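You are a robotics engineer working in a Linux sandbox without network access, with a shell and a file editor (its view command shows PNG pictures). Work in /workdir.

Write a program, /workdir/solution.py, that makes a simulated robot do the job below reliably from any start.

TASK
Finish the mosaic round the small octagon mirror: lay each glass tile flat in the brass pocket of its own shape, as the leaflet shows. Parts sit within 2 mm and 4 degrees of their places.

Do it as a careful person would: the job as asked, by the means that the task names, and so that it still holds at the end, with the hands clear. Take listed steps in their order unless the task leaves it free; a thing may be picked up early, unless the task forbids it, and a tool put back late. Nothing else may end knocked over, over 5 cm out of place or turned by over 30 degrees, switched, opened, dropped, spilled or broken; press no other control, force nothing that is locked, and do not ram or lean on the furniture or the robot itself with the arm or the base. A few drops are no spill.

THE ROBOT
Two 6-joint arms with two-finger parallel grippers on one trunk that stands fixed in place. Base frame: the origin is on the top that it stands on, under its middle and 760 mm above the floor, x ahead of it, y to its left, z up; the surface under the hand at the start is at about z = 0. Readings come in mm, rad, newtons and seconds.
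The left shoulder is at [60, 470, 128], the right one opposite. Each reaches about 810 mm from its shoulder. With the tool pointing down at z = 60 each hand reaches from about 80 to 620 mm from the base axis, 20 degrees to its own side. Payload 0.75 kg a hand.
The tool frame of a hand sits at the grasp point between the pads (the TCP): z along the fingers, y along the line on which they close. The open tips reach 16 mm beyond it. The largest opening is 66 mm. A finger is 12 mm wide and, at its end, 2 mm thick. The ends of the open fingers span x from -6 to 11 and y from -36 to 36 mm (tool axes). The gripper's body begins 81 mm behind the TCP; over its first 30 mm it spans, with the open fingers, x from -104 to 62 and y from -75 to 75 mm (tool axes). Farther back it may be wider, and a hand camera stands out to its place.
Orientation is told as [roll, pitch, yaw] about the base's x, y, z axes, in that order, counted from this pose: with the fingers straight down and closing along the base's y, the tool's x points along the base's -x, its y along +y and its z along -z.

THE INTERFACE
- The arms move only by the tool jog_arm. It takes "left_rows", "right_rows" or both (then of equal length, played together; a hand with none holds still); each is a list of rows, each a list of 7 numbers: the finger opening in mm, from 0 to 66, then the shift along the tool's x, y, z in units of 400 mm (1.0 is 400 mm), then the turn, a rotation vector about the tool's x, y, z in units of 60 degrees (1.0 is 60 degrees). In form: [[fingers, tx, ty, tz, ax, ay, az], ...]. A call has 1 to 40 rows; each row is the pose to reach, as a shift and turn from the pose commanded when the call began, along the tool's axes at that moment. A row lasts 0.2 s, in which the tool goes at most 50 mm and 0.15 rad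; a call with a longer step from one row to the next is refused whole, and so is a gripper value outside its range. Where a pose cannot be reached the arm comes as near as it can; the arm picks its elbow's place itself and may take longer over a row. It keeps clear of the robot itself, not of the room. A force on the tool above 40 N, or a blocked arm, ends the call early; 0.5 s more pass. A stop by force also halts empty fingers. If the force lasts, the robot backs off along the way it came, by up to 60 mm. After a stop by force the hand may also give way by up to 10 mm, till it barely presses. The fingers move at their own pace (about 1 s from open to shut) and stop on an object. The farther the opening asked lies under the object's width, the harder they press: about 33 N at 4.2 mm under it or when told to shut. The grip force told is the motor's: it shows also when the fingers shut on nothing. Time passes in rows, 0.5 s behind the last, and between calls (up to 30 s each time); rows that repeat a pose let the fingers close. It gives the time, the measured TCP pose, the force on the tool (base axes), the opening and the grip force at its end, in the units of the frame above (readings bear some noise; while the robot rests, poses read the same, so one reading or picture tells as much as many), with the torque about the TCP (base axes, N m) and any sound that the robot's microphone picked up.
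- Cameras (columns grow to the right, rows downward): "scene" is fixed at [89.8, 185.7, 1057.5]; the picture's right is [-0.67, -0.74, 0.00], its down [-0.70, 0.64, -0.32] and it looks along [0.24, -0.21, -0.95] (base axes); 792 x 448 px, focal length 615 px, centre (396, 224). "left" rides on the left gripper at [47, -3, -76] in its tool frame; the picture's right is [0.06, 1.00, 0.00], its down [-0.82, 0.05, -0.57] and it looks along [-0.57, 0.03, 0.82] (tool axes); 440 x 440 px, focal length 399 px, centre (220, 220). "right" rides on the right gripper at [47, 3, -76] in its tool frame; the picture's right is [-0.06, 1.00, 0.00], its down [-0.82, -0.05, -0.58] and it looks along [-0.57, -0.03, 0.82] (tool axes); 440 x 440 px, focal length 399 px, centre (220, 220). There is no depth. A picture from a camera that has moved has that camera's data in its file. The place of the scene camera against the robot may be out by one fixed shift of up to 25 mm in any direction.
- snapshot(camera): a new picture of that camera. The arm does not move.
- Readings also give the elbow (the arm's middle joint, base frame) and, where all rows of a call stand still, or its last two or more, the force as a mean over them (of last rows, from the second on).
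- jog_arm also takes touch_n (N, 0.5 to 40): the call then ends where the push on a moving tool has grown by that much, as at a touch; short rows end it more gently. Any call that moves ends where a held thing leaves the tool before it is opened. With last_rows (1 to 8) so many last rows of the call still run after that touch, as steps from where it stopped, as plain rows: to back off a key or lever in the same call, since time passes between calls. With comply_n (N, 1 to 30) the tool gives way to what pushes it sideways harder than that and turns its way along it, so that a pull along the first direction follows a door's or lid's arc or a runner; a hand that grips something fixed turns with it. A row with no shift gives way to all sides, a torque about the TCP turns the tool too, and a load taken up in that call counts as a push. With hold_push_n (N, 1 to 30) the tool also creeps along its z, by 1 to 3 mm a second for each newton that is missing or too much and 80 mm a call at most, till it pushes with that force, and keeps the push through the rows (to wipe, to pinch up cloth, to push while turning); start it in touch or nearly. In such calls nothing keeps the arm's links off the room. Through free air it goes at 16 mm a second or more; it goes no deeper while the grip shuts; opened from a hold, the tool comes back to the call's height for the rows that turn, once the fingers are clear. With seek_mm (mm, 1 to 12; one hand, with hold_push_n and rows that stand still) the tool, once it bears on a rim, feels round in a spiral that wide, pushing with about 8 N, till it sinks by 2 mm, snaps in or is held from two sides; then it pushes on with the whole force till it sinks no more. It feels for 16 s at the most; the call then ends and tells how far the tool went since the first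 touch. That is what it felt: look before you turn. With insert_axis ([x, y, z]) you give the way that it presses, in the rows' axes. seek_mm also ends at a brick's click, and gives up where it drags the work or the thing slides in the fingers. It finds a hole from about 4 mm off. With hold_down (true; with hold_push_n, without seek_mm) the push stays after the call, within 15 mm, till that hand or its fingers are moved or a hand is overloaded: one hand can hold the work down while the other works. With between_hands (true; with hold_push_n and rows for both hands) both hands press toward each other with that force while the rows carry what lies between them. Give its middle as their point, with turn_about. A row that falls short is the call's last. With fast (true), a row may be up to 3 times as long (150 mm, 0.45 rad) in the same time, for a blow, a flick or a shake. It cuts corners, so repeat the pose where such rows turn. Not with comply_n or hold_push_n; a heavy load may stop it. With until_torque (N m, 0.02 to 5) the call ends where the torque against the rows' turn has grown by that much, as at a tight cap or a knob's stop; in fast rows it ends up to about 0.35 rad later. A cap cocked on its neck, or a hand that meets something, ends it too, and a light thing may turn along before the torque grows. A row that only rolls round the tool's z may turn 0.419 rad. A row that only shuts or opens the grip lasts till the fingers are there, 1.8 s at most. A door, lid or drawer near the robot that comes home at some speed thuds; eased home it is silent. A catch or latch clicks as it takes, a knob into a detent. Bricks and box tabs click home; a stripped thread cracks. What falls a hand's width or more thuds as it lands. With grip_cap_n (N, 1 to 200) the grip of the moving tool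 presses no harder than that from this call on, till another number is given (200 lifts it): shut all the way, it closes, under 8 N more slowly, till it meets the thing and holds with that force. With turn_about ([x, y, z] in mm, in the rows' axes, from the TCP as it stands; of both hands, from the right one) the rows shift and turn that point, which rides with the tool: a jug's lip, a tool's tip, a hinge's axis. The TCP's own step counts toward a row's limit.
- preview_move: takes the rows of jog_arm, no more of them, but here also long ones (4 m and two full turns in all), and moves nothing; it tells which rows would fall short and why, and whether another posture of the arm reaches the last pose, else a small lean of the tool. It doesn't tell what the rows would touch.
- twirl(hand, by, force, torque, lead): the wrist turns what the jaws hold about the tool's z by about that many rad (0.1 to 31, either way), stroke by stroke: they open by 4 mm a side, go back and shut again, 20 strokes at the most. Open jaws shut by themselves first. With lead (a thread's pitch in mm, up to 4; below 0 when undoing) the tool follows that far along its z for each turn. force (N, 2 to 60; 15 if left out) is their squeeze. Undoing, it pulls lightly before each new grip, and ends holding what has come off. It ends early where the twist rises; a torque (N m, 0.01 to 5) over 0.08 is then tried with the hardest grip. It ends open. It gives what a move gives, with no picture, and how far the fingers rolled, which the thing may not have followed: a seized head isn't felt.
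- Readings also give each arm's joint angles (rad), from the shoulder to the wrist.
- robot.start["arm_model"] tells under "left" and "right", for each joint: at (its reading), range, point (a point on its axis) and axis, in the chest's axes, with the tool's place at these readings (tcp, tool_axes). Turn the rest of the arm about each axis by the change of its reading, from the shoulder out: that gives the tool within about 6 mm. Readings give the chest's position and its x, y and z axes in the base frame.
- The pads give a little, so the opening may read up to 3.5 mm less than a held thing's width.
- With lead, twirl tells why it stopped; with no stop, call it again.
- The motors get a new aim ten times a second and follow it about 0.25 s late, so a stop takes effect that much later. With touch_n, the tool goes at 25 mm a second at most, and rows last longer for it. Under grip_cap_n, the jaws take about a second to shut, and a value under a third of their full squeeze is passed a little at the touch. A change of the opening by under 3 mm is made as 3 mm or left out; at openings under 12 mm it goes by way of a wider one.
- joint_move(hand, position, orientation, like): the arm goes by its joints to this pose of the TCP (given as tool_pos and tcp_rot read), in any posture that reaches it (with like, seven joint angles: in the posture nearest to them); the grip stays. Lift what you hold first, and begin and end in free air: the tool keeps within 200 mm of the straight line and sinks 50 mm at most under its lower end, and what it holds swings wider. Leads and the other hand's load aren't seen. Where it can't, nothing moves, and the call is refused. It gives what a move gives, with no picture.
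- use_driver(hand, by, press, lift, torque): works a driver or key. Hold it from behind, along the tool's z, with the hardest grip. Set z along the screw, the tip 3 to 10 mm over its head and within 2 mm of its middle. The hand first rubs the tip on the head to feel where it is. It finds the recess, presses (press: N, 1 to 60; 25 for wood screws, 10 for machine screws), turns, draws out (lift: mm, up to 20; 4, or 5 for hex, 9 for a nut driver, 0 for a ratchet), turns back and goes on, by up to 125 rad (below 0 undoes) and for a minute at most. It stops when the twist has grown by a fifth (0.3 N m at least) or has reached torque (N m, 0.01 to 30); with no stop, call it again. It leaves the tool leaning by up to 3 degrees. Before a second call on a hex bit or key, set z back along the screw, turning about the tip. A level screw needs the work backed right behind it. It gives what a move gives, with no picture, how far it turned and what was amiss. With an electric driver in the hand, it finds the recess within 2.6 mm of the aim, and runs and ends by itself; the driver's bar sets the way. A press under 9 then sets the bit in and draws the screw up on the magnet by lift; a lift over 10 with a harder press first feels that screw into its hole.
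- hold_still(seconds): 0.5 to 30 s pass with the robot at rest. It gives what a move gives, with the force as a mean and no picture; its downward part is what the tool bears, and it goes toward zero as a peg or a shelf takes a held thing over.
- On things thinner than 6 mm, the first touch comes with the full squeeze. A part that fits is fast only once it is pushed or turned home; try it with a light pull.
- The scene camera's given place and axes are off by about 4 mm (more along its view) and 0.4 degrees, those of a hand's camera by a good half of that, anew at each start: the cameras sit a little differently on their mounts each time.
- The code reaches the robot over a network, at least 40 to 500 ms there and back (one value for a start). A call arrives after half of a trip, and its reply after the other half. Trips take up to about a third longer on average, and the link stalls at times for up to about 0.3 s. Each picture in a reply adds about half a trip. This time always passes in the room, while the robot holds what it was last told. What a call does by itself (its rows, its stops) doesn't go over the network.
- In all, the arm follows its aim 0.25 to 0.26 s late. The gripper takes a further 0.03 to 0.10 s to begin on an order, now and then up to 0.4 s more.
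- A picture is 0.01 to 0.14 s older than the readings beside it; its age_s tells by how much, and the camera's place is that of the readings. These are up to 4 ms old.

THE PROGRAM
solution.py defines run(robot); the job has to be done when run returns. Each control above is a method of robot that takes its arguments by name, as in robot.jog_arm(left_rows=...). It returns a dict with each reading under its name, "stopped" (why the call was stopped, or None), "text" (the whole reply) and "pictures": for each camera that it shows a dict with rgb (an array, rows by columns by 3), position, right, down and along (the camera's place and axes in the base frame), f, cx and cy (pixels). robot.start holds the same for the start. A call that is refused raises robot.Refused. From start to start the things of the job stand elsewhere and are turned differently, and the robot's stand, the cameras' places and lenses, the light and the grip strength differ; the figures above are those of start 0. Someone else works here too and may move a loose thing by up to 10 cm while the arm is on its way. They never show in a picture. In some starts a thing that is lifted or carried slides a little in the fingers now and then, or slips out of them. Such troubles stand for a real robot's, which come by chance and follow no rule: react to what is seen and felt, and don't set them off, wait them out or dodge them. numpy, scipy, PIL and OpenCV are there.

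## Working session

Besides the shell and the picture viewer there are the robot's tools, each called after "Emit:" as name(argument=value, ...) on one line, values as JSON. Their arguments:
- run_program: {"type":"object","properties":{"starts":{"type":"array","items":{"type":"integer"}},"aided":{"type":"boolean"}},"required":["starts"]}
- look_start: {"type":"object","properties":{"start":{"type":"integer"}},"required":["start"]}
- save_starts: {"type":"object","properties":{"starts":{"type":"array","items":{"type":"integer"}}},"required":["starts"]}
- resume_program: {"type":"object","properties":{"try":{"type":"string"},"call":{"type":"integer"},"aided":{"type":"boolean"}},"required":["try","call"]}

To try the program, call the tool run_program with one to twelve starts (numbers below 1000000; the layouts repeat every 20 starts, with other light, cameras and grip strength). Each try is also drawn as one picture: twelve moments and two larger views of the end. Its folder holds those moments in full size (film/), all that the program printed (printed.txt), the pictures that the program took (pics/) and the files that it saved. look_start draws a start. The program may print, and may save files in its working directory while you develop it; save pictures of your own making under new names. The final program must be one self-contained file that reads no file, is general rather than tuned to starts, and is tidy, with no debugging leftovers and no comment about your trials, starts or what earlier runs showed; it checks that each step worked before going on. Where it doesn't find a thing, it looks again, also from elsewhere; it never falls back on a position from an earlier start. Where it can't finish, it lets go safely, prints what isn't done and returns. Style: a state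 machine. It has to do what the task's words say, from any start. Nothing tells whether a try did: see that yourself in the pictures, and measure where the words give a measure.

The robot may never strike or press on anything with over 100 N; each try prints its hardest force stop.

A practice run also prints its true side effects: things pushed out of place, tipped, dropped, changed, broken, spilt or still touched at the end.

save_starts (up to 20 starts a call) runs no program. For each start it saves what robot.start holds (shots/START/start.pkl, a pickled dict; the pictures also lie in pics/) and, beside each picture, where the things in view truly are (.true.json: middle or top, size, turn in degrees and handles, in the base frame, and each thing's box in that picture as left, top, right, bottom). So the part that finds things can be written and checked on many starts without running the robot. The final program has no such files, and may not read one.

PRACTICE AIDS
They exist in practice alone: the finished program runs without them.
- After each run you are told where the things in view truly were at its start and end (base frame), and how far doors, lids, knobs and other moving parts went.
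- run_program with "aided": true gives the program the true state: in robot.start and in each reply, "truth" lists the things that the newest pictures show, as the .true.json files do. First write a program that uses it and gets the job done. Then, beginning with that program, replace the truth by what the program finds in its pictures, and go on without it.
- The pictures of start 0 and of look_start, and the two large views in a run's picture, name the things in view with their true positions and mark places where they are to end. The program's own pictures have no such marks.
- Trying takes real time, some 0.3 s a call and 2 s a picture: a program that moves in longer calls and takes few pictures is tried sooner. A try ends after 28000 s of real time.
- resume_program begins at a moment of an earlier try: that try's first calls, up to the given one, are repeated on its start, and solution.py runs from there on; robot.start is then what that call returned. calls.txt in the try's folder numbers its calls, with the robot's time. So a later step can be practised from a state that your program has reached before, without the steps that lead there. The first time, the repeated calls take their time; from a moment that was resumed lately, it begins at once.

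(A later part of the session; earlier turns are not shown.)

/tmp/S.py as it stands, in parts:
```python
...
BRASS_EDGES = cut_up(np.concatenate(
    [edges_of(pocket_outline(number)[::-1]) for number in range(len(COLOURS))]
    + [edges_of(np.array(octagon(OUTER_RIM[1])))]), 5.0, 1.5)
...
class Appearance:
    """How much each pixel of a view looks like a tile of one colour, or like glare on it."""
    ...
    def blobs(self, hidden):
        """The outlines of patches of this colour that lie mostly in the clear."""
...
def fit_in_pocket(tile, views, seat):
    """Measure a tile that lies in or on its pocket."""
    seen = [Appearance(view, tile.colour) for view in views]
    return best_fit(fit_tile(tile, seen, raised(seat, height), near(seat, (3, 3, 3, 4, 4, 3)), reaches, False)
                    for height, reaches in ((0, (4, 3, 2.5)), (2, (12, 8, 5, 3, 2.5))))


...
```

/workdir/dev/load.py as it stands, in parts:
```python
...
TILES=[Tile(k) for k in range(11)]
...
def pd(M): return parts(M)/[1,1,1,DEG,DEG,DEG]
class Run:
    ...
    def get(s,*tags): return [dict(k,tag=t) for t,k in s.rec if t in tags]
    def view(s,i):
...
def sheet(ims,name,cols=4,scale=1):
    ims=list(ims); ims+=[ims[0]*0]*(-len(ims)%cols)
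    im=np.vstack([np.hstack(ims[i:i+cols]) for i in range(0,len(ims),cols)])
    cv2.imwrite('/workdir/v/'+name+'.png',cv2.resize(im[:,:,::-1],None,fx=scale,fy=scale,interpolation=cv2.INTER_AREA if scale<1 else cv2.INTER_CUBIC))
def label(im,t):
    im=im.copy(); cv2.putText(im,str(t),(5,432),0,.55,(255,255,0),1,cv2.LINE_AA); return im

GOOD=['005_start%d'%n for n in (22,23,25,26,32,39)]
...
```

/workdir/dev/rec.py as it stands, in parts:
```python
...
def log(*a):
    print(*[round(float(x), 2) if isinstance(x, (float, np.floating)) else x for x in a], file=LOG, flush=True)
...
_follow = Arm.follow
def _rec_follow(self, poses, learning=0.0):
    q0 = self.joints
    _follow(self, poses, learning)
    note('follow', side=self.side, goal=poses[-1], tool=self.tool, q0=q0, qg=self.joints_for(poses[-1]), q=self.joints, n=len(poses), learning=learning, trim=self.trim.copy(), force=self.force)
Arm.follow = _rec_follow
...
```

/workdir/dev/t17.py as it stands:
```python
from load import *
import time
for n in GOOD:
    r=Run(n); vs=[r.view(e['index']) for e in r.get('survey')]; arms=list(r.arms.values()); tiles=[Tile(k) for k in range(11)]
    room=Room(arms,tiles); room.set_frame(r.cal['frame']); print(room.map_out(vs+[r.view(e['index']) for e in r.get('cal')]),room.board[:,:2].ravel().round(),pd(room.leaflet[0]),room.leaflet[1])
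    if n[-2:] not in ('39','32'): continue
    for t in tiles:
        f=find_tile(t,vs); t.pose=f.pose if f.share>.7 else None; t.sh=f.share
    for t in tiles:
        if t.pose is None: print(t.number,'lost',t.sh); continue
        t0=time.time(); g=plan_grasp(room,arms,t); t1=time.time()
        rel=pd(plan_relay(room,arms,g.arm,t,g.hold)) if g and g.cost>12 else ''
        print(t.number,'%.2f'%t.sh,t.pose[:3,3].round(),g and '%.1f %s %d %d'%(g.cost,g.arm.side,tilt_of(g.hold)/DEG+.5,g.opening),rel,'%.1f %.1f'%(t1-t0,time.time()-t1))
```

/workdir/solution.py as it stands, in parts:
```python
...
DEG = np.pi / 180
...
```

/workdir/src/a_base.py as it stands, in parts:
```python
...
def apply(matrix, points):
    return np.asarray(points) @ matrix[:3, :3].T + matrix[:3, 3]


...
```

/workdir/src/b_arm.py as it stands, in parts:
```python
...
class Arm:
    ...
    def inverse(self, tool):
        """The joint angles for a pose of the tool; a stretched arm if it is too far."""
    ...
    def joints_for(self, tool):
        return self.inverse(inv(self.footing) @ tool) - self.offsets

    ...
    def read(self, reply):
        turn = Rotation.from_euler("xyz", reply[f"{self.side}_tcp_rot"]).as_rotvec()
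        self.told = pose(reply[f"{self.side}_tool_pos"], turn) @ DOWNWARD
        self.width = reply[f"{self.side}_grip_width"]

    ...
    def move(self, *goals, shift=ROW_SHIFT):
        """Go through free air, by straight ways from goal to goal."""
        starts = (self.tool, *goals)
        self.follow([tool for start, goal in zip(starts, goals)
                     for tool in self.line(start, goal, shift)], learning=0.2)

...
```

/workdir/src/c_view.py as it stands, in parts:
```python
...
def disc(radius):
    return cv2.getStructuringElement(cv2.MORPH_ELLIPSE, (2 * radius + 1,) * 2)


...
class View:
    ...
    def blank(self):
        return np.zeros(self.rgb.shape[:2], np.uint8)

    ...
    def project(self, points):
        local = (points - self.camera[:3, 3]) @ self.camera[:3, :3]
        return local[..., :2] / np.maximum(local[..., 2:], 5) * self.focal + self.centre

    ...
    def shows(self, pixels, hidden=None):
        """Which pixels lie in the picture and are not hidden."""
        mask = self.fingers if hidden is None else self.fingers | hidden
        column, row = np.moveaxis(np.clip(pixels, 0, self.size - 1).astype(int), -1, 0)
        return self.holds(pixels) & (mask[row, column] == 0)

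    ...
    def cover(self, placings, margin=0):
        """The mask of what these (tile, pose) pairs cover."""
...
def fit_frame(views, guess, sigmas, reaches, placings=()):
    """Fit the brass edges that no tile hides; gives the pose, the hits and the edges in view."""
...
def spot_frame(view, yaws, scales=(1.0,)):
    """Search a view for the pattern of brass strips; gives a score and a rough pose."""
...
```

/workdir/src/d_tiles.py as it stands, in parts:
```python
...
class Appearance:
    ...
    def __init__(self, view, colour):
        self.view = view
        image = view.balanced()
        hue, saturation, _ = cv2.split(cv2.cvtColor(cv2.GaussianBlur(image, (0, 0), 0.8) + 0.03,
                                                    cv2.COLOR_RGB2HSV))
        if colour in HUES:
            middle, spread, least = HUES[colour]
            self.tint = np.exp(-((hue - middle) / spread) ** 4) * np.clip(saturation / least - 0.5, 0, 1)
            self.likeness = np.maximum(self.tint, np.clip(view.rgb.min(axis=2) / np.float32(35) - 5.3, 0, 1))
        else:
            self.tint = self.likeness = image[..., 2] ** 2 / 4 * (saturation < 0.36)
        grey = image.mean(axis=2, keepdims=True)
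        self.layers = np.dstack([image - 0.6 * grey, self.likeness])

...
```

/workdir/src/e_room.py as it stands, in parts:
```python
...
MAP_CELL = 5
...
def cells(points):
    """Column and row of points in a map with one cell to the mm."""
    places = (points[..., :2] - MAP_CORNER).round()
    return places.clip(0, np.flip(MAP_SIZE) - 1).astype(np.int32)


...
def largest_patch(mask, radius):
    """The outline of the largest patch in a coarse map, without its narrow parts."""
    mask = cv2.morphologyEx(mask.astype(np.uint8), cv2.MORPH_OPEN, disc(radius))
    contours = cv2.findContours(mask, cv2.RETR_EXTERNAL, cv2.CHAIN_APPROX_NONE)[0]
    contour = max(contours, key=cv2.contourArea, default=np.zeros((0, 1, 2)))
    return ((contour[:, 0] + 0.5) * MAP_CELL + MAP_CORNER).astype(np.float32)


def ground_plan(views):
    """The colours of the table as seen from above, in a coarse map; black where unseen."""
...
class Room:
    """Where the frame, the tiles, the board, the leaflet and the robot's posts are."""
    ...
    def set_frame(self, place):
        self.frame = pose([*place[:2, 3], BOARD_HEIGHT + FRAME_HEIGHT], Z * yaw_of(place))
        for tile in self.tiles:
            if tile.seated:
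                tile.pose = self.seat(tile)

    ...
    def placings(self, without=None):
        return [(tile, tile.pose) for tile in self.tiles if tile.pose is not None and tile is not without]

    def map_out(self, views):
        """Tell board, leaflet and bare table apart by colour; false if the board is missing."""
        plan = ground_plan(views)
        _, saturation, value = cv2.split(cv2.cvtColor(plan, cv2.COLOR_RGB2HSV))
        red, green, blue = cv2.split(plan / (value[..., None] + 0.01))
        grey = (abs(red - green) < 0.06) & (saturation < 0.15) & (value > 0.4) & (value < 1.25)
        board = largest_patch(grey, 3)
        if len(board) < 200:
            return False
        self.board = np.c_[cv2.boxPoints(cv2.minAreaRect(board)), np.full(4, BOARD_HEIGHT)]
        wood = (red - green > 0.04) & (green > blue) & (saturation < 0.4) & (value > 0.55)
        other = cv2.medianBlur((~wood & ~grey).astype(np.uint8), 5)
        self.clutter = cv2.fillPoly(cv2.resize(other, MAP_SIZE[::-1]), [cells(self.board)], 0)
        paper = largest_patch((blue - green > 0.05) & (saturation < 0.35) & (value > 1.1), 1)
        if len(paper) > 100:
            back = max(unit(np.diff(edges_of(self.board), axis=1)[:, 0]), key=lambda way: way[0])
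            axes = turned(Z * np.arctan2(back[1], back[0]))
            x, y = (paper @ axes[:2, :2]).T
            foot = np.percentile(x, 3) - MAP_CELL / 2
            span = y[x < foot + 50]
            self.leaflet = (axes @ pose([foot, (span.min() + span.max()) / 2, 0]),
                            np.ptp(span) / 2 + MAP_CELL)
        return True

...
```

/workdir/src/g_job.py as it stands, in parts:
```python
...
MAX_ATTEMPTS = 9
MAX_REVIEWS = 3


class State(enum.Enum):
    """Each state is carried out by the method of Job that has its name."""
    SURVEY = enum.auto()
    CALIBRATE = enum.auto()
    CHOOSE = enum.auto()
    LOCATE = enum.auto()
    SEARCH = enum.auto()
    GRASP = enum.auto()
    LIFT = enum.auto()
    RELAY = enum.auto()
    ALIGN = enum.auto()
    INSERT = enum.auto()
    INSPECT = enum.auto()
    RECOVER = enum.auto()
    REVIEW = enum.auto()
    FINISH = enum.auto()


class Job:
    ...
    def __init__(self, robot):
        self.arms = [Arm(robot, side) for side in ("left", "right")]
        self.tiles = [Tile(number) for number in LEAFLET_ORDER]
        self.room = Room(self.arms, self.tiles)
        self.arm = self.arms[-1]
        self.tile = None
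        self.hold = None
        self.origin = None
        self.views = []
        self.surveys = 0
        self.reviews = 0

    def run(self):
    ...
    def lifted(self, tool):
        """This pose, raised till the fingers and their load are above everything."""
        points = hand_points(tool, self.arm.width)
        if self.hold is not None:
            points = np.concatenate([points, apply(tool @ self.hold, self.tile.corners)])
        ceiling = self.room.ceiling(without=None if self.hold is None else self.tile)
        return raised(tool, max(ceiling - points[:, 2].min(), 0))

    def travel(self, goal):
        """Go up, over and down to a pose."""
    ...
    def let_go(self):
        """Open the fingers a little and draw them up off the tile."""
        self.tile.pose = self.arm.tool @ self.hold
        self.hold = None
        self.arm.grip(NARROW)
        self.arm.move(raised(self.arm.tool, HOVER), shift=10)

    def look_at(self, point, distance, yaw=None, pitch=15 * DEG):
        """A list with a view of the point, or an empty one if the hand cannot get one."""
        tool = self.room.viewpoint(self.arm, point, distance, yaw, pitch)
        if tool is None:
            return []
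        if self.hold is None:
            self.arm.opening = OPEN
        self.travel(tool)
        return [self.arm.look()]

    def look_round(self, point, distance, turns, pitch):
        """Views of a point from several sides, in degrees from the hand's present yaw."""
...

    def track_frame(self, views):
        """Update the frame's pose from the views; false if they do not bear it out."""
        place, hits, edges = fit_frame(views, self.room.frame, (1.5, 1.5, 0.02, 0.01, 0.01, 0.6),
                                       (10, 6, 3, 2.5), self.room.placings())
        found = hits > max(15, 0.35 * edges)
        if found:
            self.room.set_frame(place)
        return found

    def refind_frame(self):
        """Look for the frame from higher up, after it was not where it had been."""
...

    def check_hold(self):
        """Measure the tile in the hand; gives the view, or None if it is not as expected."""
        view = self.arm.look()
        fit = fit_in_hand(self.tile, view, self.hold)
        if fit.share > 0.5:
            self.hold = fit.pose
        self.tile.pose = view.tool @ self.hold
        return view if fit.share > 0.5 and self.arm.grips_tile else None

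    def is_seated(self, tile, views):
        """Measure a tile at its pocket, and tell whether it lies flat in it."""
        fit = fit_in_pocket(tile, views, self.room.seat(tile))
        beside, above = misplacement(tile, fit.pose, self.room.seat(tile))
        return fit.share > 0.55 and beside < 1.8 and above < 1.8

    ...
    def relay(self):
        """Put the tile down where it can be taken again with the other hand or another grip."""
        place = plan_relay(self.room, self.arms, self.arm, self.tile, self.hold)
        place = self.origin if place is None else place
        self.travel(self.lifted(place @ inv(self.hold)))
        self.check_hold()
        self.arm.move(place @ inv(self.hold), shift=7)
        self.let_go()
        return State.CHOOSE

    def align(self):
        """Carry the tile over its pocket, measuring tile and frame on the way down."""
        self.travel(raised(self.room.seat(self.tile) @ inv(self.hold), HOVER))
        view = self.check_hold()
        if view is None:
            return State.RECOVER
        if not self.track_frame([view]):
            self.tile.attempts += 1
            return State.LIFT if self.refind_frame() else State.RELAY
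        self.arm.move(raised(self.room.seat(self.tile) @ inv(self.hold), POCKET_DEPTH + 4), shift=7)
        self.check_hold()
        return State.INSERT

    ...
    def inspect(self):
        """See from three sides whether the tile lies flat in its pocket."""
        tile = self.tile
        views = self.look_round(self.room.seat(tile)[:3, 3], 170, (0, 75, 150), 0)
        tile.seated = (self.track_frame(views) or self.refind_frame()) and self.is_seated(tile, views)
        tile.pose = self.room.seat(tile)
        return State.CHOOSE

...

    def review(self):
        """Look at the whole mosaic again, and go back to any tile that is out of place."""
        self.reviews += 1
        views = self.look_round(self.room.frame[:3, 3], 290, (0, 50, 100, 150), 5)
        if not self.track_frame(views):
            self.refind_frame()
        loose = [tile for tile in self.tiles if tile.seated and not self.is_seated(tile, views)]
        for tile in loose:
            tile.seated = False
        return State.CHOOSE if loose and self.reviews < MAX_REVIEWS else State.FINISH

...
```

```bash
cd /workdir && python - <<'E'
s=open('src/e_room.py').read()
s=s.replace('''        paper = largest_patch((blue - green > 0.05) & (saturation < 0.35) & (value > 1.1), 1)
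''','''        pale = ((blue - green > 0.02) & (value > 1.05)).astype(np.uint8)
        cv2.fillPoly(pale, [cells(self.board) // MAP_CELL], 0)
        paper = largest_patch(cv2.morphologyEx(cv2.medianBlur(pale, 3), cv2.MORPH_CLOSE, disc(4)), 3)
''').replace("span = y[x < foot + 50]","span = y[x < foot + 80]")
open('src/e_room.py','w').write(s)
E
cat > dev/t18.py <<'E'
from load import *
ims=[];w=[]
for n in GOOD:
    r=Run(n); vs=[r.view(e['index']) for e in r.get('survey','cal')]
    room=Room(list(r.arms.values()),TILES); room.frame=r.cal['frame']; room.map_out(vs); print(room.leaflet and (pd(room.leaflet[0]),room.leaflet[1]))
    plan=ground_plan(vs); val=plan.max(2); b=(plan[...,2]-plan[...,1])/(val+.01)
    im=np.dstack([(b>.02)*200,(val>1.05)*200,room.clutter[::5,::5]*255]).astype(np.uint8); ims.append(cv2.resize(im,(220,388),interpolation=0))
r=Run('005_start32')
for e in r.get('survey'):
    v=r.view(e['index'])
    if 4 in v.tiles and v.shows(v.project(np.array([v.tiles[4]['centre']])))[0]:
        c=v.project(np.array(v.tiles[4]['centre'])); a=Appearance(v,'yellow')
        f=lambda im:cv2.resize(cv2.getRectSubPix(im,(110,97),tuple(c)),(220,194))
        print(e['index'],len(list(a.blobs(v.blank()))))
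        w.append(np.vstack([f(v.rgb),f((np.dstack([a.tint,a.likeness,a.likeness])*255).astype(np.uint8))]))
sheet(ims+w,'a',6,1)
E
cd dev; python t18.py
```

```text
(array([529.06,   0.44,   0.  ,   0.  ,   0.  ,  -0.36]), np.float64(217.54248482985992))
(array([530. ,  -2.5,   0. ,   0. ,   0. ,   0. ]), np.float64(215.0))
(array([ 528.15, -114.33,    0.  ,    0.  ,    0.  ,   -1.04]), np.float64(212.4202640488339))
(array([525.,  50.,   0.,   0.,   0.,   0.]), np.float64(212.5))
(array([535.23,  -7.01,   0.  ,   0.  ,   0.  ,  -0.37]), np.float64(215.01180618316346))
(array([535.14, -45.38,   0.  ,   0.  ,   0.  ,   0.42]), np.float64(167.67688687762032))
11 6
12 1
19 0
20 0
```

View /workdir/v/a.png

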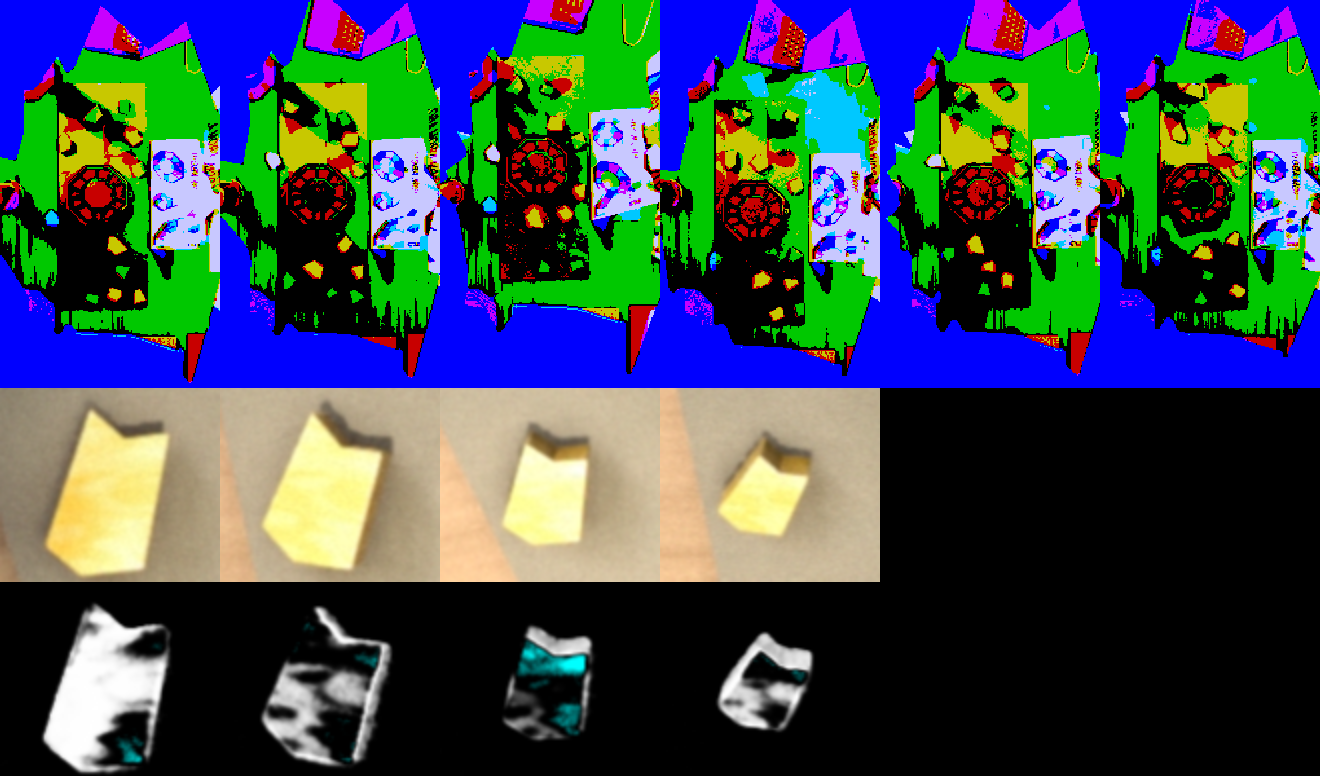

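```bash
cd /workdir && python - <<'E'
s=open('src/e_room.py').read()
s=s.replace('''        pale = ((blue - green > 0.02) & (value > 1.05)).astype(np.uint8)
        cv2.fillPoly(pale, [cells(self.board) // MAP_CELL], 0)
        paper = largest_patch(cv2.morphologyEx(cv2.medianBlur(pale, 3), cv2.MORPH_CLOSE, disc(4)), 3)
''','''        printed = other & ((blue - green > 0.02) | (green - red > 0.2)) & (value > 0.7)
        cv2.fillPoly(printed, [cells(self.board) // MAP_CELL], 0)
        paper = largest_patch(cv2.morphologyEx(cv2.medianBlur(printed, 3), cv2.MORPH_CLOSE, disc(3)), 1)
''')
open('src/e_room.py','w').write(s)
s=open('src/d_tiles.py').read()
s=s.replace('''        hue, saturation, _ = cv2.split(cv2.cvtColor(cv2.GaussianBlur(image, (0, 0), 0.8) + 0.03,
                                                    cv2.COLOR_RGB2HSV))
''','''        smooth = cv2.GaussianBlur(image, (0, 0), 0.8) + 0.03
        clipped = view.rgb[..., 0] > 244
        smooth[clipped, 0] = smooth[clipped, :2].max(axis=1)
        hue, saturation, _ = cv2.split(cv2.cvtColor(smooth, cv2.COLOR_RGB2HSV))
''').replace('''            self.likeness = np.maximum(self.tint, np.clip(view.rgb.min(axis=2) / np.float32(35) - 5.3, 0, 1))
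''','''            red, green, blue = cv2.split(view.rgb.astype(np.float32))
            glare = np.maximum((np.minimum(red, blue) - 190) / 35, (np.minimum(red + 25, green) - 232) / 14)
            self.likeness = np.maximum(self.tint, glare.clip(0, 1))
''')
open('src/d_tiles.py','w').write(s)
E
cat > mk.sh <<'E'
#!/bin/bash
cd /workdir; cat src/*.py "$@" > solution.py; python -c "import ast;ast.parse(open('solution.py').read())"
E
chmod +x mk.sh; ./mk.sh dev/rec.py; cd dev; python t18.py; python t17.py | tail -24
```

```text
(array([529.22,  -2.25,   0.  ,   0.  ,   0.  ,  -0.36]), np.float64(214.85619759397485))
(array([530. ,  -2.5,   0. ,   0. ,   0. ,   0. ]), np.float64(215.0))
(array([ 529.97, -112.  ,    0.  ,    0.  ,    0.  ,   -1.04]), np.float64(214.7835099488938))
(array([530.,  50.,   0.,   0.,   0.,   0.]), np.float64(212.5))
(array([540.19, -14.56,   0.  ,   0.  ,   0.  ,  -0.37]), np.float64(207.49573085379626))
(array([538.72,  -7.85,   0.  ,   0.  ,   0.  ,   0.42]), np.float64(205.21213298568196))
11 6
12 6
19 5
20 6
True [ 182. -431.  521. -433.  527.  427.  188.  429.] [540.19 -14.56   0.     0.     0.    -0.37] 207.49573085379626
0 0.97 [440. 332.  22.] 1.8 left 0 58  0.2 0.0
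1 0.86 [ 158. -129.   19.] 8.9 left 0 58  0.1 0.0
2 0.97 [505.  40.  23.] 2.6 left 20 58  0.1 0.0
3 0.86 [316. 197.  23.] 1.6 left 0 58  0.1 0.0
4 0.96 [ 432. -395.   21.] 1.8 right 0 58  0.2 0.0
5 0.86 [368. 279.  23.] 1.0 left 0 58  0.1 0.0
6 0.97 [ 486. -102.   22.] 3.3 right 0 58  0.1 0.0
7 0.90 [213. 229.  23.] 4.2 left 10 58  0.2 0.0
8 0.98 [ 413. -203.   22.] 1.5 right 0 58  0.1 0.0
9 0.93 [346. 370.  23.] 13.2 left 0 58 [135.  90.  13.   0.   0. 120.] 0.1 1.5
10 0.95 [ 264. -387.   21.] 2.4 right 10 58  0.1 0.0
True [ 176.  430.  183. -428.  522. -426.  516.  433.] [538.72  -7.85   0.     0.     0.     0.42] 205.21213298568196
0 0.94 [478. 375.  22.] 1.8 left 0 58  0.2 0.0
1 0.93 [ 252. -236.   22.] 13.8 right 0 58 [120.  90.  13.   0.   0.  40.] 0.1 1.1
2 0.94 [364. 313.  21.] 0.7 left 0 58  0.1 0.0
3 0.92 [348. 228.  21.] 1.6 left 0 58  0.1 0.0
4 0.97 [ 530. -259.   20.] 6.0 right 0 58  0.2 0.0
5 0.96 [462. 175.  22.] 1.0 left 0 58  0.1 0.0
6 0.97 [483. -98.  22.] 3.1 right 0 58  0.1 0.0
7 0.92 [169. 233.  20.] 3.0 left 10 58  0.2 0.0
8 0.98 [ 430. -220.   22.] 1.5 right 0 58  0.1 0.0
9 0.95 [337. 406.  22.] 13.2 left 0 58 [135. -90.  13.   0.   0. -40.] 0.1 1.2
10 0.90 [ 312. -400.   22.] 2.3 right 0 58  0.1 0.0
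```

Emit:
run_program(starts=[40,46], aided=true)

```text
start 40: the program ran to its end; ended at 1116 s after 680 calls; force stops 0; side effects: none; picture: runs/006_start40/film.png
truly, at the start (base frame, mm): small octagon mirror middle [338.0, 0.0, 18.0], turned -90.0 degrees; blue glass tile middle [378.0, -189.0, 16.0], turned 16.0 degrees; yellow glass tile middle [434.0, 392.0, 16.0], turned -145.0 degrees; teal glass tile middle [278.0, -269.0, 16.0], turned -20.0 degrees; purple glass tile middle [441.0, 199.0, 16.0], turned -152.0 degrees; white glass tile middle [233.0, -172.0, 16.0], turned -145.0 degrees; green glass tile middle [486.0, 300.0, 16.0], turned 157.0 degrees; blue glass tile middle [339.0, 204.0, 16.0], turned 155.0 degrees; yellow glass tile middle [432.0, -359.0, 16.0], turned -56.0 degrees; purple glass tile middle [486.0, 100.0, 16.0], turned -15.0 degrees; teal glass tile middle [484.0, -102.0, 16.0], turned -150.0 degrees; green glass tile middle [152.0, 14.0, 10.0], turned -132.0 degrees; mosaic work board middle [350.0, 0.0, 5.0], turned -90.0 degrees; leaflet middle [630.0, 0.0, 133.0], turned -90.0 degrees
truly, at the end (base frame, mm): small octagon mirror middle [338.0, 0.0, 18.0], turned -90.0 degrees; blue glass tile middle [353.0, -75.0, 30.0], turned -90.0 degrees; yellow glass tile middle [393.0, -61.0, 30.0], turned -90.0 degrees; teal glass tile middle [408.0, -13.0, 30.0], turned -90.0 degrees; purple glass tile middle [86.0, 120.0, 7.0], turned -10.0 degrees; blue glass tile middle [99.0, 220.0, 7.0], turned -170.0 degrees; yellow glass tile middle [256.0, 32.0, 30.0], turned -90.0 degrees; purple glass tile middle [251.0, -4.0, 30.0], turned -91.0 degrees; teal glass tile middle [108.0, -115.0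, 7.0], turned -50.0 degrees; green glass tile middle [293.0, -74.0, 30.0], turned -90.0 degrees; laptop middle [422.0, -704.0, 8.0], turned -78.0 degrees; laptop lid middle [568.0, -673.0, 120.0], turned to 110.1 degrees (shut 0.0, open 125.0); mosaic work board middle [350.0, 0.0, 5.0], turned -90.0 degrees; rust skirt middle [434.0, 770.0, 9.0], its own corners (two of the hem, then the upper outer ends) [[221.0, 1014.0, 5.0], [221.0, 527.0, 1.0], [659.0, 595.0, 5.0], [660.0, 944.0, 6.0]], the middle of its top edge [659.0, 780.0, 3.0], 100% lying open; ironing pad middle [435.0, 770.0, 4.0], turned -90.0 degrees
truly, parts that move: laptop lid turns from 0 (shut) to 125 (open) degrees: 110.1 at the start, 110.1 to 110.1 on the way, 110.1 at the end; lint roller's sticky roll turns from 0 (shut) to 360 (open) degrees: 0 at the start, 0 to 0 on the way, 0 at the end
Not laid: purple tile 1, blue tile 4, teal tile 7.
cpu 82

start 46: the program ran to its end; ended at 2950 s after 2006 calls; force stops 1, the hardest at 40 N; side effects: none; picture: runs/006_start46/film.png
truly, at the start (base frame, mm): small octagon mirror middle [327.0, 65.0, 18.0], turned -90.0 degrees; blue glass tile middle [335.0, -118.0, 16.0], turned -53.0 degrees; yellow glass tile middle [476.0, 232.0, 16.0], turned -99.0 degrees; teal glass tile middle [260.0, -302.0, 16.0], turned -159.0 degrees; purple glass tile middle [409.0, 460.0, 16.0], turned -143.0 degrees; white glass tile middle [230.0, -145.0, 16.0], turned -130.0 degrees; green glass tile middle [496.0, 441.0, 16.0], turned 77.0 degrees; blue glass tile middle [344.0, 334.0, 16.0], turned -154.0 degrees; yellow glass tile middle [457.0, -301.0, 16.0], turned -47.0 degrees; purple glass tile middle [464.0, 340.0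, 16.0], turned -110.0 degrees; teal glass tile middle [473.0, -38.0, 16.0], turned -150.0 degrees; green glass tile middle [169.0, 260.0, 15.0], turned -147.0 degrees; mosaic work board middle [339.0, 65.0, 5.0], turned -90.0 degrees; leaflet middle [630.0, 50.0, 133.0], turned -90.0 degrees
truly, at the end (base frame, mm): small octagon mirror middle [329.0, 63.0, 18.0], turned -90.0 degrees; blue glass tile middle [97.0, 184.0, 7.0], turned -90.0 degrees; yellow glass tile middle [409.0, 63.0, 32.0], turned -45.0 degrees; teal glass tile middle [307.0, 57.0, 34.0], turned -21.0 degrees; purple glass tile middle [350.0, 139.0, 33.0], turned -46.0 degrees; white glass tile middle [99.0, 96.0, 7.0], turned -30.0 degrees; green glass tile middle [215.0, -62.0, 16.0], turned -90.0 degrees; blue glass tile middle [228.0, 209.0, 16.0], turned -90.0 degrees; yellow glass tile middle [246.0, 33.0, 32.0], turned -46.0 degrees; purple glass tile middle [272.0, 0.0, 33.0], turned -40.0 degrees; teal glass tile middle [218.0, -242.0, 16.0], turned -90.0 degrees; green glass tile middle [345.0, -16.0, 32.0], turned -46.0 degrees; laptop middle [423.0, -654.0, 8.0], turned -78.0 degrees; mosaic work board middle [340.0, 64.0, 5.0], turned -90.0 degrees; laptop lid middle [568.0, -622.0, 120.0], turned to 110.1 degrees (shut 0.0, open 125.0); dragon t-shirt middle [105.0, -704.0, 41.0], its own corners (two of the hem, then the upper outer ends) [[-31.0, -660.0, 2.0], [105.0, -686.0, 1.0], [19.0, -780.0, 3.0], [35.0, -626.0, 1.0]], the middle of its top edge [244.0, -713.0, 9.0], 13% lying open
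truly, parts that move: laptop lid turns from 0 (shut) to 125 (open) degrees: 110.1 at the start, 110.1 to 110.1 on the way, 110.1 at the end; iron heat dial turns from 0 (shut) to 270 (open) degrees: 0 at the start, 0 to 0 on the way, 0 at the end
Stopped in ALIGN: stopped in row 5 (left hand): the held thing left the tool; the commanded pose is now the measured one
Stopped in LIFT: stopped in row 6 (right hand): the held thing left the tool; the commanded pose is now the measured one
Stopped in ALIGN: stopped in row 6 (left hand): the held thing left the tool; the commanded pose is now the measured one
Stopped in GRASP: stopped in row 4 (left hand): the force on the tool passed its limit at 40 N (the readings are from after the stop); the commanded pose is now the measured one
Not laid: teal tile 11, yellow tile 10, blue tile 9, green tile 3, white tile 2, purple tile 1, purple tile 6, yellow tile 5, blue tile 4, green tile 8, teal tile 7.
cpu 230
```

```bash
cd /workdir/runs && head -32 006_start40/log.txt | cut -c1-170 | grep -v '^  find' ; grep -A12 'GRASP 0 ' 006_start40/log.txt | head -24 | cut -c1-150; grep pocket 006_start40/log.txt | cut -c1-140; echo; head -5 006_start46/log.txt| cut -c1-150; grep -m1 board 006_start46/log.txt | cut -c1-200; grep -c SURVEY 006_start46/log.txt
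```

```text
SURVEY None right t 0.0 v 0
CALIBRATE None right t 64.1 v 22
  cal 0.3 14
  frame [333.3  -5.9  27.5   0.    0.   -0.5] board [ 182.5 -432.5  522.5 -432.5  522.5  422.5  182.5  422.5] leaflet (array([540. , -17.5,   0. ,   0. ,   0. ,   0. ]), 
CHOOSE None left t 124.3 v 36
LOCATE 10 left t 124.3 v 36
GRASP 10 right t 161.3 v 38
  plan 2.15 right [ 281.6 -272.8   31.5    0.7    1.4  -19.7] pitch 0.0 58.0
  there 0.88 [-0.2 -0.2 -0.7 -0.1 -0.  -1. ]
LIFT 10 right t 172.5 v 39
  hand 0.88 [-0.6  0.2  0.1  0.2 -0.1  0.1] w 42.0 F [-0.2, 0.4, -6.9] off [-129.4 -250.8   30.4    1.3   -0.3   69.2]
ALIGN 10 right t 174.4 v 40
  hand 0.82 [ 0.7  0.2 -0.4  0.5 -2.1 -0.8] w 42.0 F [-12.7, -16.9, -2.9] off [ 0.1  0.3 21.2 -2.5  0.6  1. ]
  frame [ 0.7  0.8 -0.4] 37 39
  hand 0.75 [-0.3 -0.2  0.4 -0.3 -0.2 -0.4] w 42.0 F [13.4, 18.2, 0.6] off [-2.3 -0.2  3.1 -0.7  0.1  0.5]
INSERT 10 right t 179.8 v 42
  hand 0.82 [ 0.2  0.1 -0.6  0.3  2.8  0.3] w 42.0 F [6.7, 7.0, 14.0] off [-0.4 -0.5  1.   2.8  0.3  0.2]
  hand 0.79 [-0.1  0.  -0.  -0.   0.1 -0. ] w 42.0 F [11.1, 13.9, 2.9] off [-0.2 -0.4  1.1  2.8  0.3  0.4]
INSPECT 10 right t 197.4 v 44
  frame [-0.6 -0.7  0.5] 273 281
GRASP 0 left t 495.0 v 102
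  plan 1.8 left [ 451.9  200.4   30.9   -1.1    0.4 -107.4] pitch 0.0 58.0
  there 0.82 [ 0.2 -0.  -0.2  0.3 -0.  -0.3]
LIFT 0 left t 505.5 v 103
  hand 0.76 [-0.8  0.   0.6  0.3 -1.2  0.5] w 41.6 F [0.7, -0.5, -6.1] off [ 38.5 159.8  24.6  -1.6   0.4 -63. ]
ALIGN 0 left t 507.4 v 104
  hand 0.65 [-0.  -0.3  0.5 -0.3  0.1 -0.3] w 41.6 F [-11.0, 15.3, -2.2] off [-0.3  0.9 21.8  0.4 -0.2  0.3]
  frame [ 0.1 -0.1  0.1] 14 15
  frame [0.3 0.6 0. ] 100 129
LIFT 0 left t 515.9 v 106
  hand 0.6 [-0.2  0.   0.2 -0.  -0.3 -0.2] w 41.6 F [4.3, -11.0, 4.3] off [-148.3   26.7  189.9   -0.9   -1.1    0.3]
ALIGN 0 left t 517.6 v 107
  hand 0.68 [ 0.1 -0.1 -0.1 -0.2  0.   0. ] w 41.6 F [-10.5, 13.8, -1.6] off [ 0.5  0.9 20.5  0.4 -0.1  0.1]
  pocket 10 0.85 [ 0.8  0.7 -0.4  0.2  0.6 -0.1] [ 1.  -0.1] ([408.0, -13.0, 30.0], -90.0, 0)
  pocket 9 0.97 [-0.3 -0.9 -0.1 -0.2 -0.  -0.1] [ 0.9 -0.1] ([393.0, -61.0, 30.0], -90.0, 0)
  pocket 8 0.85 [-0.6 -0.1  0.1 -0.2 -0.2 -0. ] [0.6 0.3] ([353.0, -75.0, 30.0], -90.0, 0)
  pocket 2 0.9 [ 0.1 -0.8 -0.2  0.4  1.7  0.9] [0.8 0.5] ([326.0, 80.0, 30.0], -89.0, 0)
  pocket 1 0.97 [ 0.5 -0.4 -0.5  0.4  0.7  0.2] [ 0.6 -0. ] ([379.0, 72.0, 30.0], -90.0, 0)
  pocket 5 0.94 [ 0.7 -0.   0.4 -0.4  1.   0.6] [0.7 0.8] ([251.0, -4.0, 30.0], -89.0, 0)
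  pocket 4 0.9 [ 0.3  0.7  0.  -0.3  0.7 -0.1] [0.7 0.4] ([255.0, 32.0, 30.0], -90.0, 0)
  pocket 7 0.94 [ 2.7  1.   3.   3.1 -5.2  0.1] [2.9 6.1] ([296.0, -73.0, 33.0], -90.0, 7)
  pocket 7 0.91 [-0.2  0.4  0.3 -1.1  0.6 -0.2] [0.4 0.8] ([293.0, -74.0, 30.0], -90.0, 0)
  pocket 10 0.98 [ 0.6  0.7  0.3 -0.3  0.1 -0.2] [0.9 0.5] ([408.0, -13.0, 30.0], -90.0, 0)
  pocket 9 0.97 [-0.2 -1.   0.2  0.5  0.1 -0.3] [1.  0.5] ([393.0, -61.0, 30.0], -90.0, 0)
  pocket 8 0.93 [-0.1 -0.2  0.5 -0.1  0.2 -0.2] [0.2 0.6] ([353.0, -75.0, 30.0], -90.0, 0)
  pocket 2 0.97 [-0.1 -0.5  0.5  0.1  0.1  1.1] [0.5 0.5] ([327.0, 80.0, 30.0], -89.0, 0)
  pocket 1 0.98 [ 0.6 -0.3  0.6 -0.  -0.2  0.2] [0.7 0.7] ([379.0, 72.0, 30.0], -90.0, 0)
  pocket 5 0.97 [ 0.6  0.4  0.4 -0.2 -0.6 -0.6] [0.8 0.7] ([251.0, -4.0, 30.0], -91.0, 0)
  pocket 4 0.95 [ 0.2  0.5  0.6  0.  -0.4 -0.5] [0.5 0.8] ([256.0, 32.0, 30.0], -90.0, 0)
  pocket 7 0.86 [-0.4  0.4  0.2  0.2 -0.3 -0.4] [0.6 0.3] ([293.0, -74.0, 30.0], -90.0, 0)

SURVEY None right t 0.0 v 0
CALIBRATE None right t 56.2 v 22
  cal 0.28 14
  find 10 0.94 [ 256.7 -306.4   22.1    0.1   -0.1  -68.9] ([260.0, -302.0, 16.0], -159.0, 0)
  find 9 0.96 [466.2 236.8  22.3   0.4   0.2  -8.8] ([476.0, 232.0, 16.0], -99.0, 0)
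  frame [313.2  65.5  27.5   0.    0.   -0.1] board [ 162.5 -362.5  502.5 -362.5  502.5  497.5  162.5  497.5] leaflet (array([530. ,  47.5,   0. ,   0. ,   0. ,   0. ]), 210.0)
1
```

```bash
cd /workdir/runs && grep -A14 -m1 'GRASP 10' 006_start46/log.txt | cut -c1-150; cd ../dev; cat > t19.py <<'E'
from load import *
ims=[]
for n in ('006_start40','006_start46'):
    r=Run(n); es=[e for e in r.get('frame') if len(e['views'])==1 and e['out'][2]<70]
    print([(e['views'][0],int(e['out'][1]),e['out'][2]) for e in es][:30])
    for e in ([es[i] for i in (0,5,14,16,-1)] if n[-2:]=='40' else [e for e in r.get('frame')][:3]):
        v=r.view(e['views'][0]); hid=v.cover([(TILES[k],p) for k,p in e['placings']],3); im=v.rgb.copy()
        px=v.project(apply(e['out'][0],BRASS_EDGES)); ok=v.shows(px,hid).all(1)
        for q,o in zip(px.mean(1),ok): cv2.circle(im,tuple(map(int,q)),2,(0,255,255) if o else (255,0,0),-1)
        ims.append(label(im,e['views']))
sheet(ims,'a',4,.9)
E
python t19.py
```

```text
GRASP 10 right t 146.8 v 38
  plan 3.96 right [ 254.4 -305.    32.5    2.4  -18.7   20.9] pitch 20.0 58.0
  there 0.69 [-0.1  0.2 -0.3  0.2  0.  -0.5]
LIFT 10 right t 157.8 v 39
  hand 0.88 [-1.4  0.2  0.8 -1.2 -1.8  0.1] w 41.8 F [0.2, 1.4, -7.4] off [-137.2 -357.1   28.2    0.8   -0.1  -68.8]
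ALIGN 10 right t 159.6 v 40
  hand 0.92 [ 0.2  0.  -0.2 -0.4 -0.  -0. ] w 41.8 F [-11.3, -15.5, -2.3] off [ 3.3 -2.7 18.8 -0.7  0.8 -0.1]
  frame [ 0.8 -0.4  0.1] 26 48
  hand 0.92 [ 0.  -0.  -0.2  0.2 -0.2  0.1] w 41.8 F [11.8, 14.7, 2.4] off [ 2.2 -1.5  4.4 -0.2 -0.1 -0.3]
INSERT 10 right t 164.9 v 42
  hand 0.92 [ 0.   0.  -0.1 -0.1 -0.2 -0.1] w 41.8 F [2.4, 4.2, 14.3] off [ 1.  -0.7  3.8  0.1  0.1  0.3]
  hand 0.85 [-0.1 -0.1  0.1  0.1  0.   0. ] w 41.8 F [12.9, 17.6, 3.4] off [ 0.   1.2 -0.3  0.5  0.1  0. ]
INSPECT 10 right t 177.9 v 44
  frame [-0.7  0.7 -0. ] 415 428
  pocket 10 0.89 [-0.3 -0.1 -0.1  0.4 -0.5 -0.1] [0.4 0.3] ([396.0, 51.0, 30.0], -90.0, 0)
[(40, 37, 39), (56, 25, 28), (66, 23, 23), (90, 13, 13), (93, 17, 19), (104, 14, 15), (107, 0, 0), (110, 14, 14), (113, 0, 0), (116, 0, 0), (119, 0, 0), (122, 12, 14), (125, 0, 0), (128, 0, 0), (136, 47, 56), (146, 25, 29), (156, 0, 0), (157, 32, 46), (159, 0, 0), (160, 33, 40), (162, 0, 0), (163, 33, 54), (165, 0, 0), (166, 27, 48), (168, 0, 0), (169, 32, 46), (171, 0, 0), (172, 41, 56), (174, 0, 0), (175, 36, 48)]
[(40, 26, 48), (51, 56, 56), (66, 22, 24), (90, 0, 0), (91, 65, 67), (93, 0, 0), (96, 0, 0), (97, 53, 55), (99, 0, 0), (100, 54, 57), (102, 0, 0), (103, 38, 42), (105, 0, 0), (106, 61, 65), (108, 0, 0), (109, 60, 63), (116, 34, 34), (126, 33, 34), (147, 17, 23), (163, 17, 18), (173, 18, 18), (184, 27, 28), (197, 0, 0), (200, 0, 0), (201, 50, 62), (203, 0, 0), (204, 51, 62), (206, 0, 0), (207, 38, 50), (209, 0, 0)]
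```

View /workdir/v/a.png

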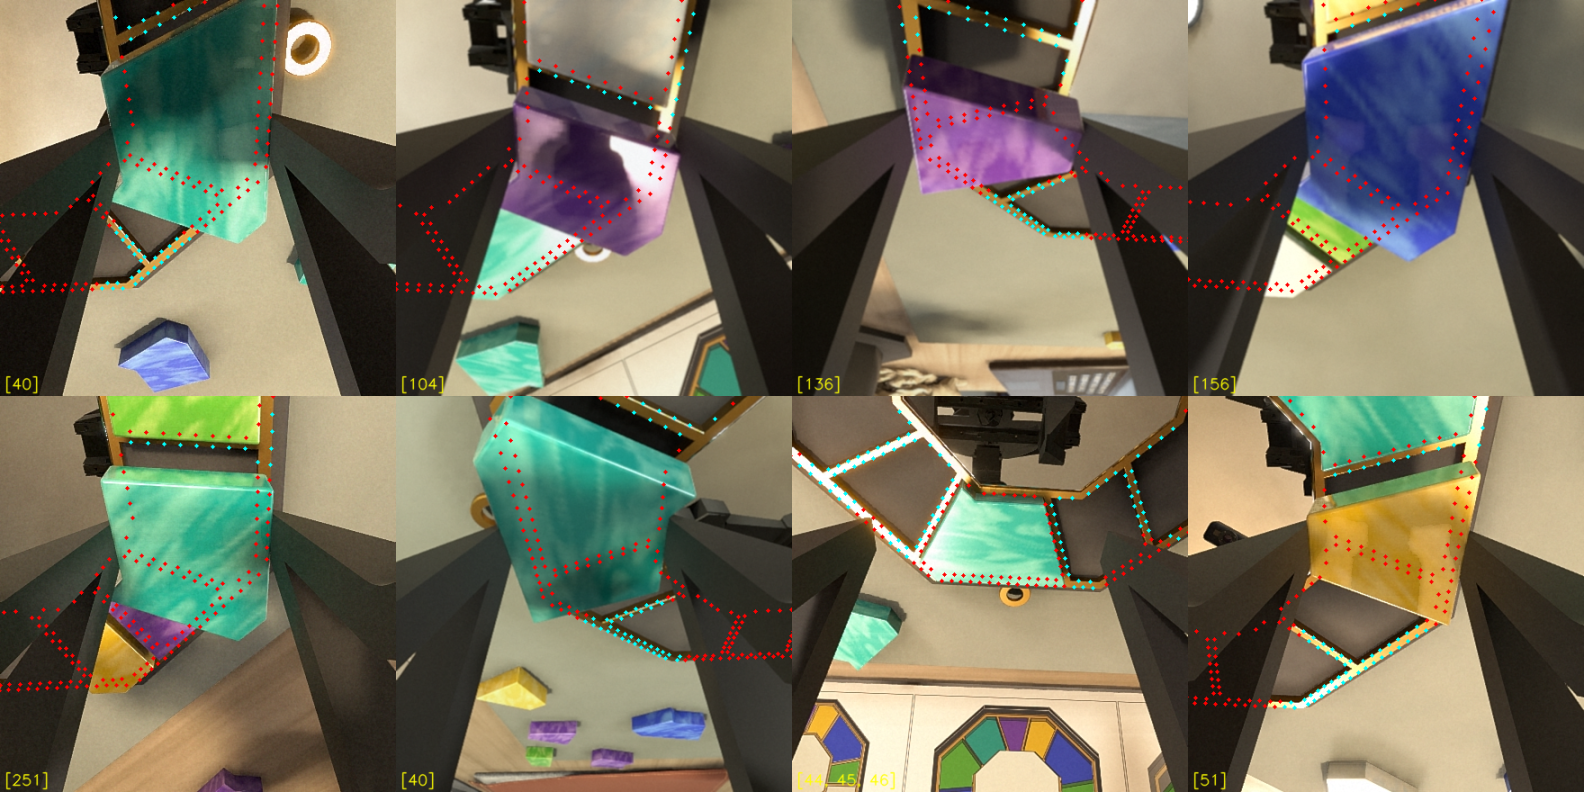

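```bash
cd /workdir && python - <<'E'
s=open('src/g_job.py').read()
a=s.index('    def track_frame'); b=s.index('    def check_hold')
s=s[:a]+'''    def weigh_frame(self, views):
        """Fit the frame near its known pose; gives the pose, the hits and the edges in view."""
        return fit_frame(views, self.room.frame, (2, 2, 0.02, 0.01, 0.01, 1), (10, 6, 3, 2.5),
                         self.room.placings())

    def track_frame(self, views):
        """Update the frame's pose from the views; false if they do not bear it out."""
        place, hits, edges = self.weigh_frame(views)
        found = hits > max(40, 0.5 * edges)
        if found:
            self.room.set_frame(place)
        return found

'''+s[b:]
s=s.replace("    RECOVER = enum.auto()\n","    RECOVER = enum.auto()\n    REFIND = enum.auto()\n")
s=s.replace('''        place = self.origin if place is None else place
        self.travel(self.lifted(place @ inv(self.hold)))
        self.check_hold()
        self.arm.move(place @ inv(self.hold), shift=7)
        self.let_go()
''','''        self.put_down(self.origin if place is None else place)
''').replace('''    def look_at(self''','''    def put_down(self, place):
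        self.travel(self.lifted(place @ inv(self.hold)))
        self.check_hold()
        self.arm.move(place @ inv(self.hold), shift=7)
        self.let_go()

    def look_at(self''')
s=s.replace('''        if not self.track_frame([view]):
            self.tile.attempts += 1
            return State.LIFT if self.refind_frame() else State.RELAY
''','''        _, hits, edges = self.weigh_frame([view])
        if edges > 20 and hits < 0.2 * edges:
            self.put_down(self.origin)
            return State.REFIND
''').replace('"""Carry the tile over its pocket, measuring tile and frame on the way down."""','"""Carry the tile over its pocket; see that it is still held and the frame still there."""')
s=s.replace('''        tile.seated = (self.track_frame(views) or self.refind_frame()) and self.is_seated(tile, views)
''','''        if not self.track_frame(views):
            return State.REFIND
        tile.seated = self.is_seated(tile, views)
''').replace('''        if not self.track_frame(views):
            self.refind_frame()
''','''        if not self.track_frame(views):
            return State.REFIND
''').replace('''    def review(self):''','''    def refind(self):
        """Find the frame anew; the seated tiles' colours tell which way round it lies."""
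        self.refinds += 1
        room, last = self.room, self.room.frame
        views = self.look_round(last[:3, 3], 340, (0, 60, 120), 15)
        options = []
        for view, side in itertools.product(views, range(8)):
            room.set_frame(spot_frame(view, (45 * side + np.arange(0, 45, 3)) * DEG)[1])
            place, hits, edges = self.weigh_frame(views)
            shares = [fit_in_pocket(tile, views, place @ tile.seat).share for tile in self.tiles if tile.seated]
            options.append((hits / (edges + 40) + sum(shares), place))
        room.set_frame(max(options, key=lambda option: option[0], default=(0, last))[1])
        if not self.track_frame(views):
            room.set_frame(last)
        return State.CHOOSE if self.refinds < MAX_REFINDS else State.FINISH

    def review(self):''').replace("MAX_REVIEWS = 3\n","MAX_REFINDS = 6\nMAX_REVIEWS = 3\n").replace("        self.reviews = 0\n","        self.refinds = 0\n        self.reviews = 0\n")
open('src/g_job.py','w').write(s)
s=open('dev/rec.py').read()
s=s.replace("trim=self.trim.copy(),","trim=self.trim.copy(), aim=self.inverse(self.aim), before=self.joints_for(poses[-2]) if len(poses) > 1 else q0, known=self.aim_known, caller=sys._getframe(1).f_code.co_name,")
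open('dev/rec.py','w').write(s)
E
./mk.sh dev/rec.py; rm -rf runs/00[234]_* dev/fing.pkl
cat > dev/sum.py <<'E'
import sys,re,glob,collections
for d in sorted(sum([glob.glob('/workdir/runs/'+p+'*') for p in sys.argv[1:]],[])):
    L=open(d+'/log.txt').read().split('\n'); seq=collections.OrderedDict(); cur=None
    ab=dict(LOCATE='l',SEARCH='S',GRASP='g',LIFT='',RELAY='R',ALIGN='',INSERT='i',INSPECT='.',RECOVER='!',REFIND='F',REVIEW='V',SURVEY='Y')
    out=''; st=''
    for l in L:
        w=l.split()
        if w and w[0].isupper() and not l.startswith(' '):
            st=w[0]
            if st in ab:
                if w[1]!=cur and st not in('REVIEW',): cur=w[1]; out+=' '+cur+':'
                out+=ab[st]
        elif w and w[0]=='wiggle': out+='~'
    print(d.split('/')[-1],out.replace(' None:',''))
E
python - <<'E'
s=open('/workdir/dev/rec.py').read()
s=s.replace("    _follow(self, poses, learning)\n","    if len(poses) > 12 and sys._getframe(1).f_code.co_name == 'insert': log('  wiggle')\n    _follow(self, poses, learning)\n    if sys._getframe(1).f_code.co_name == 'insert' or sys._getframe(2).f_code.co_name == 'insert': log('  miss', (self.tool - poses[-1])[:3, 3], self.force)\n")
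open('/workdir/dev/rec.py','w').write(s)
E
./mk.sh dev/rec.py
```

```text
(no output)
```

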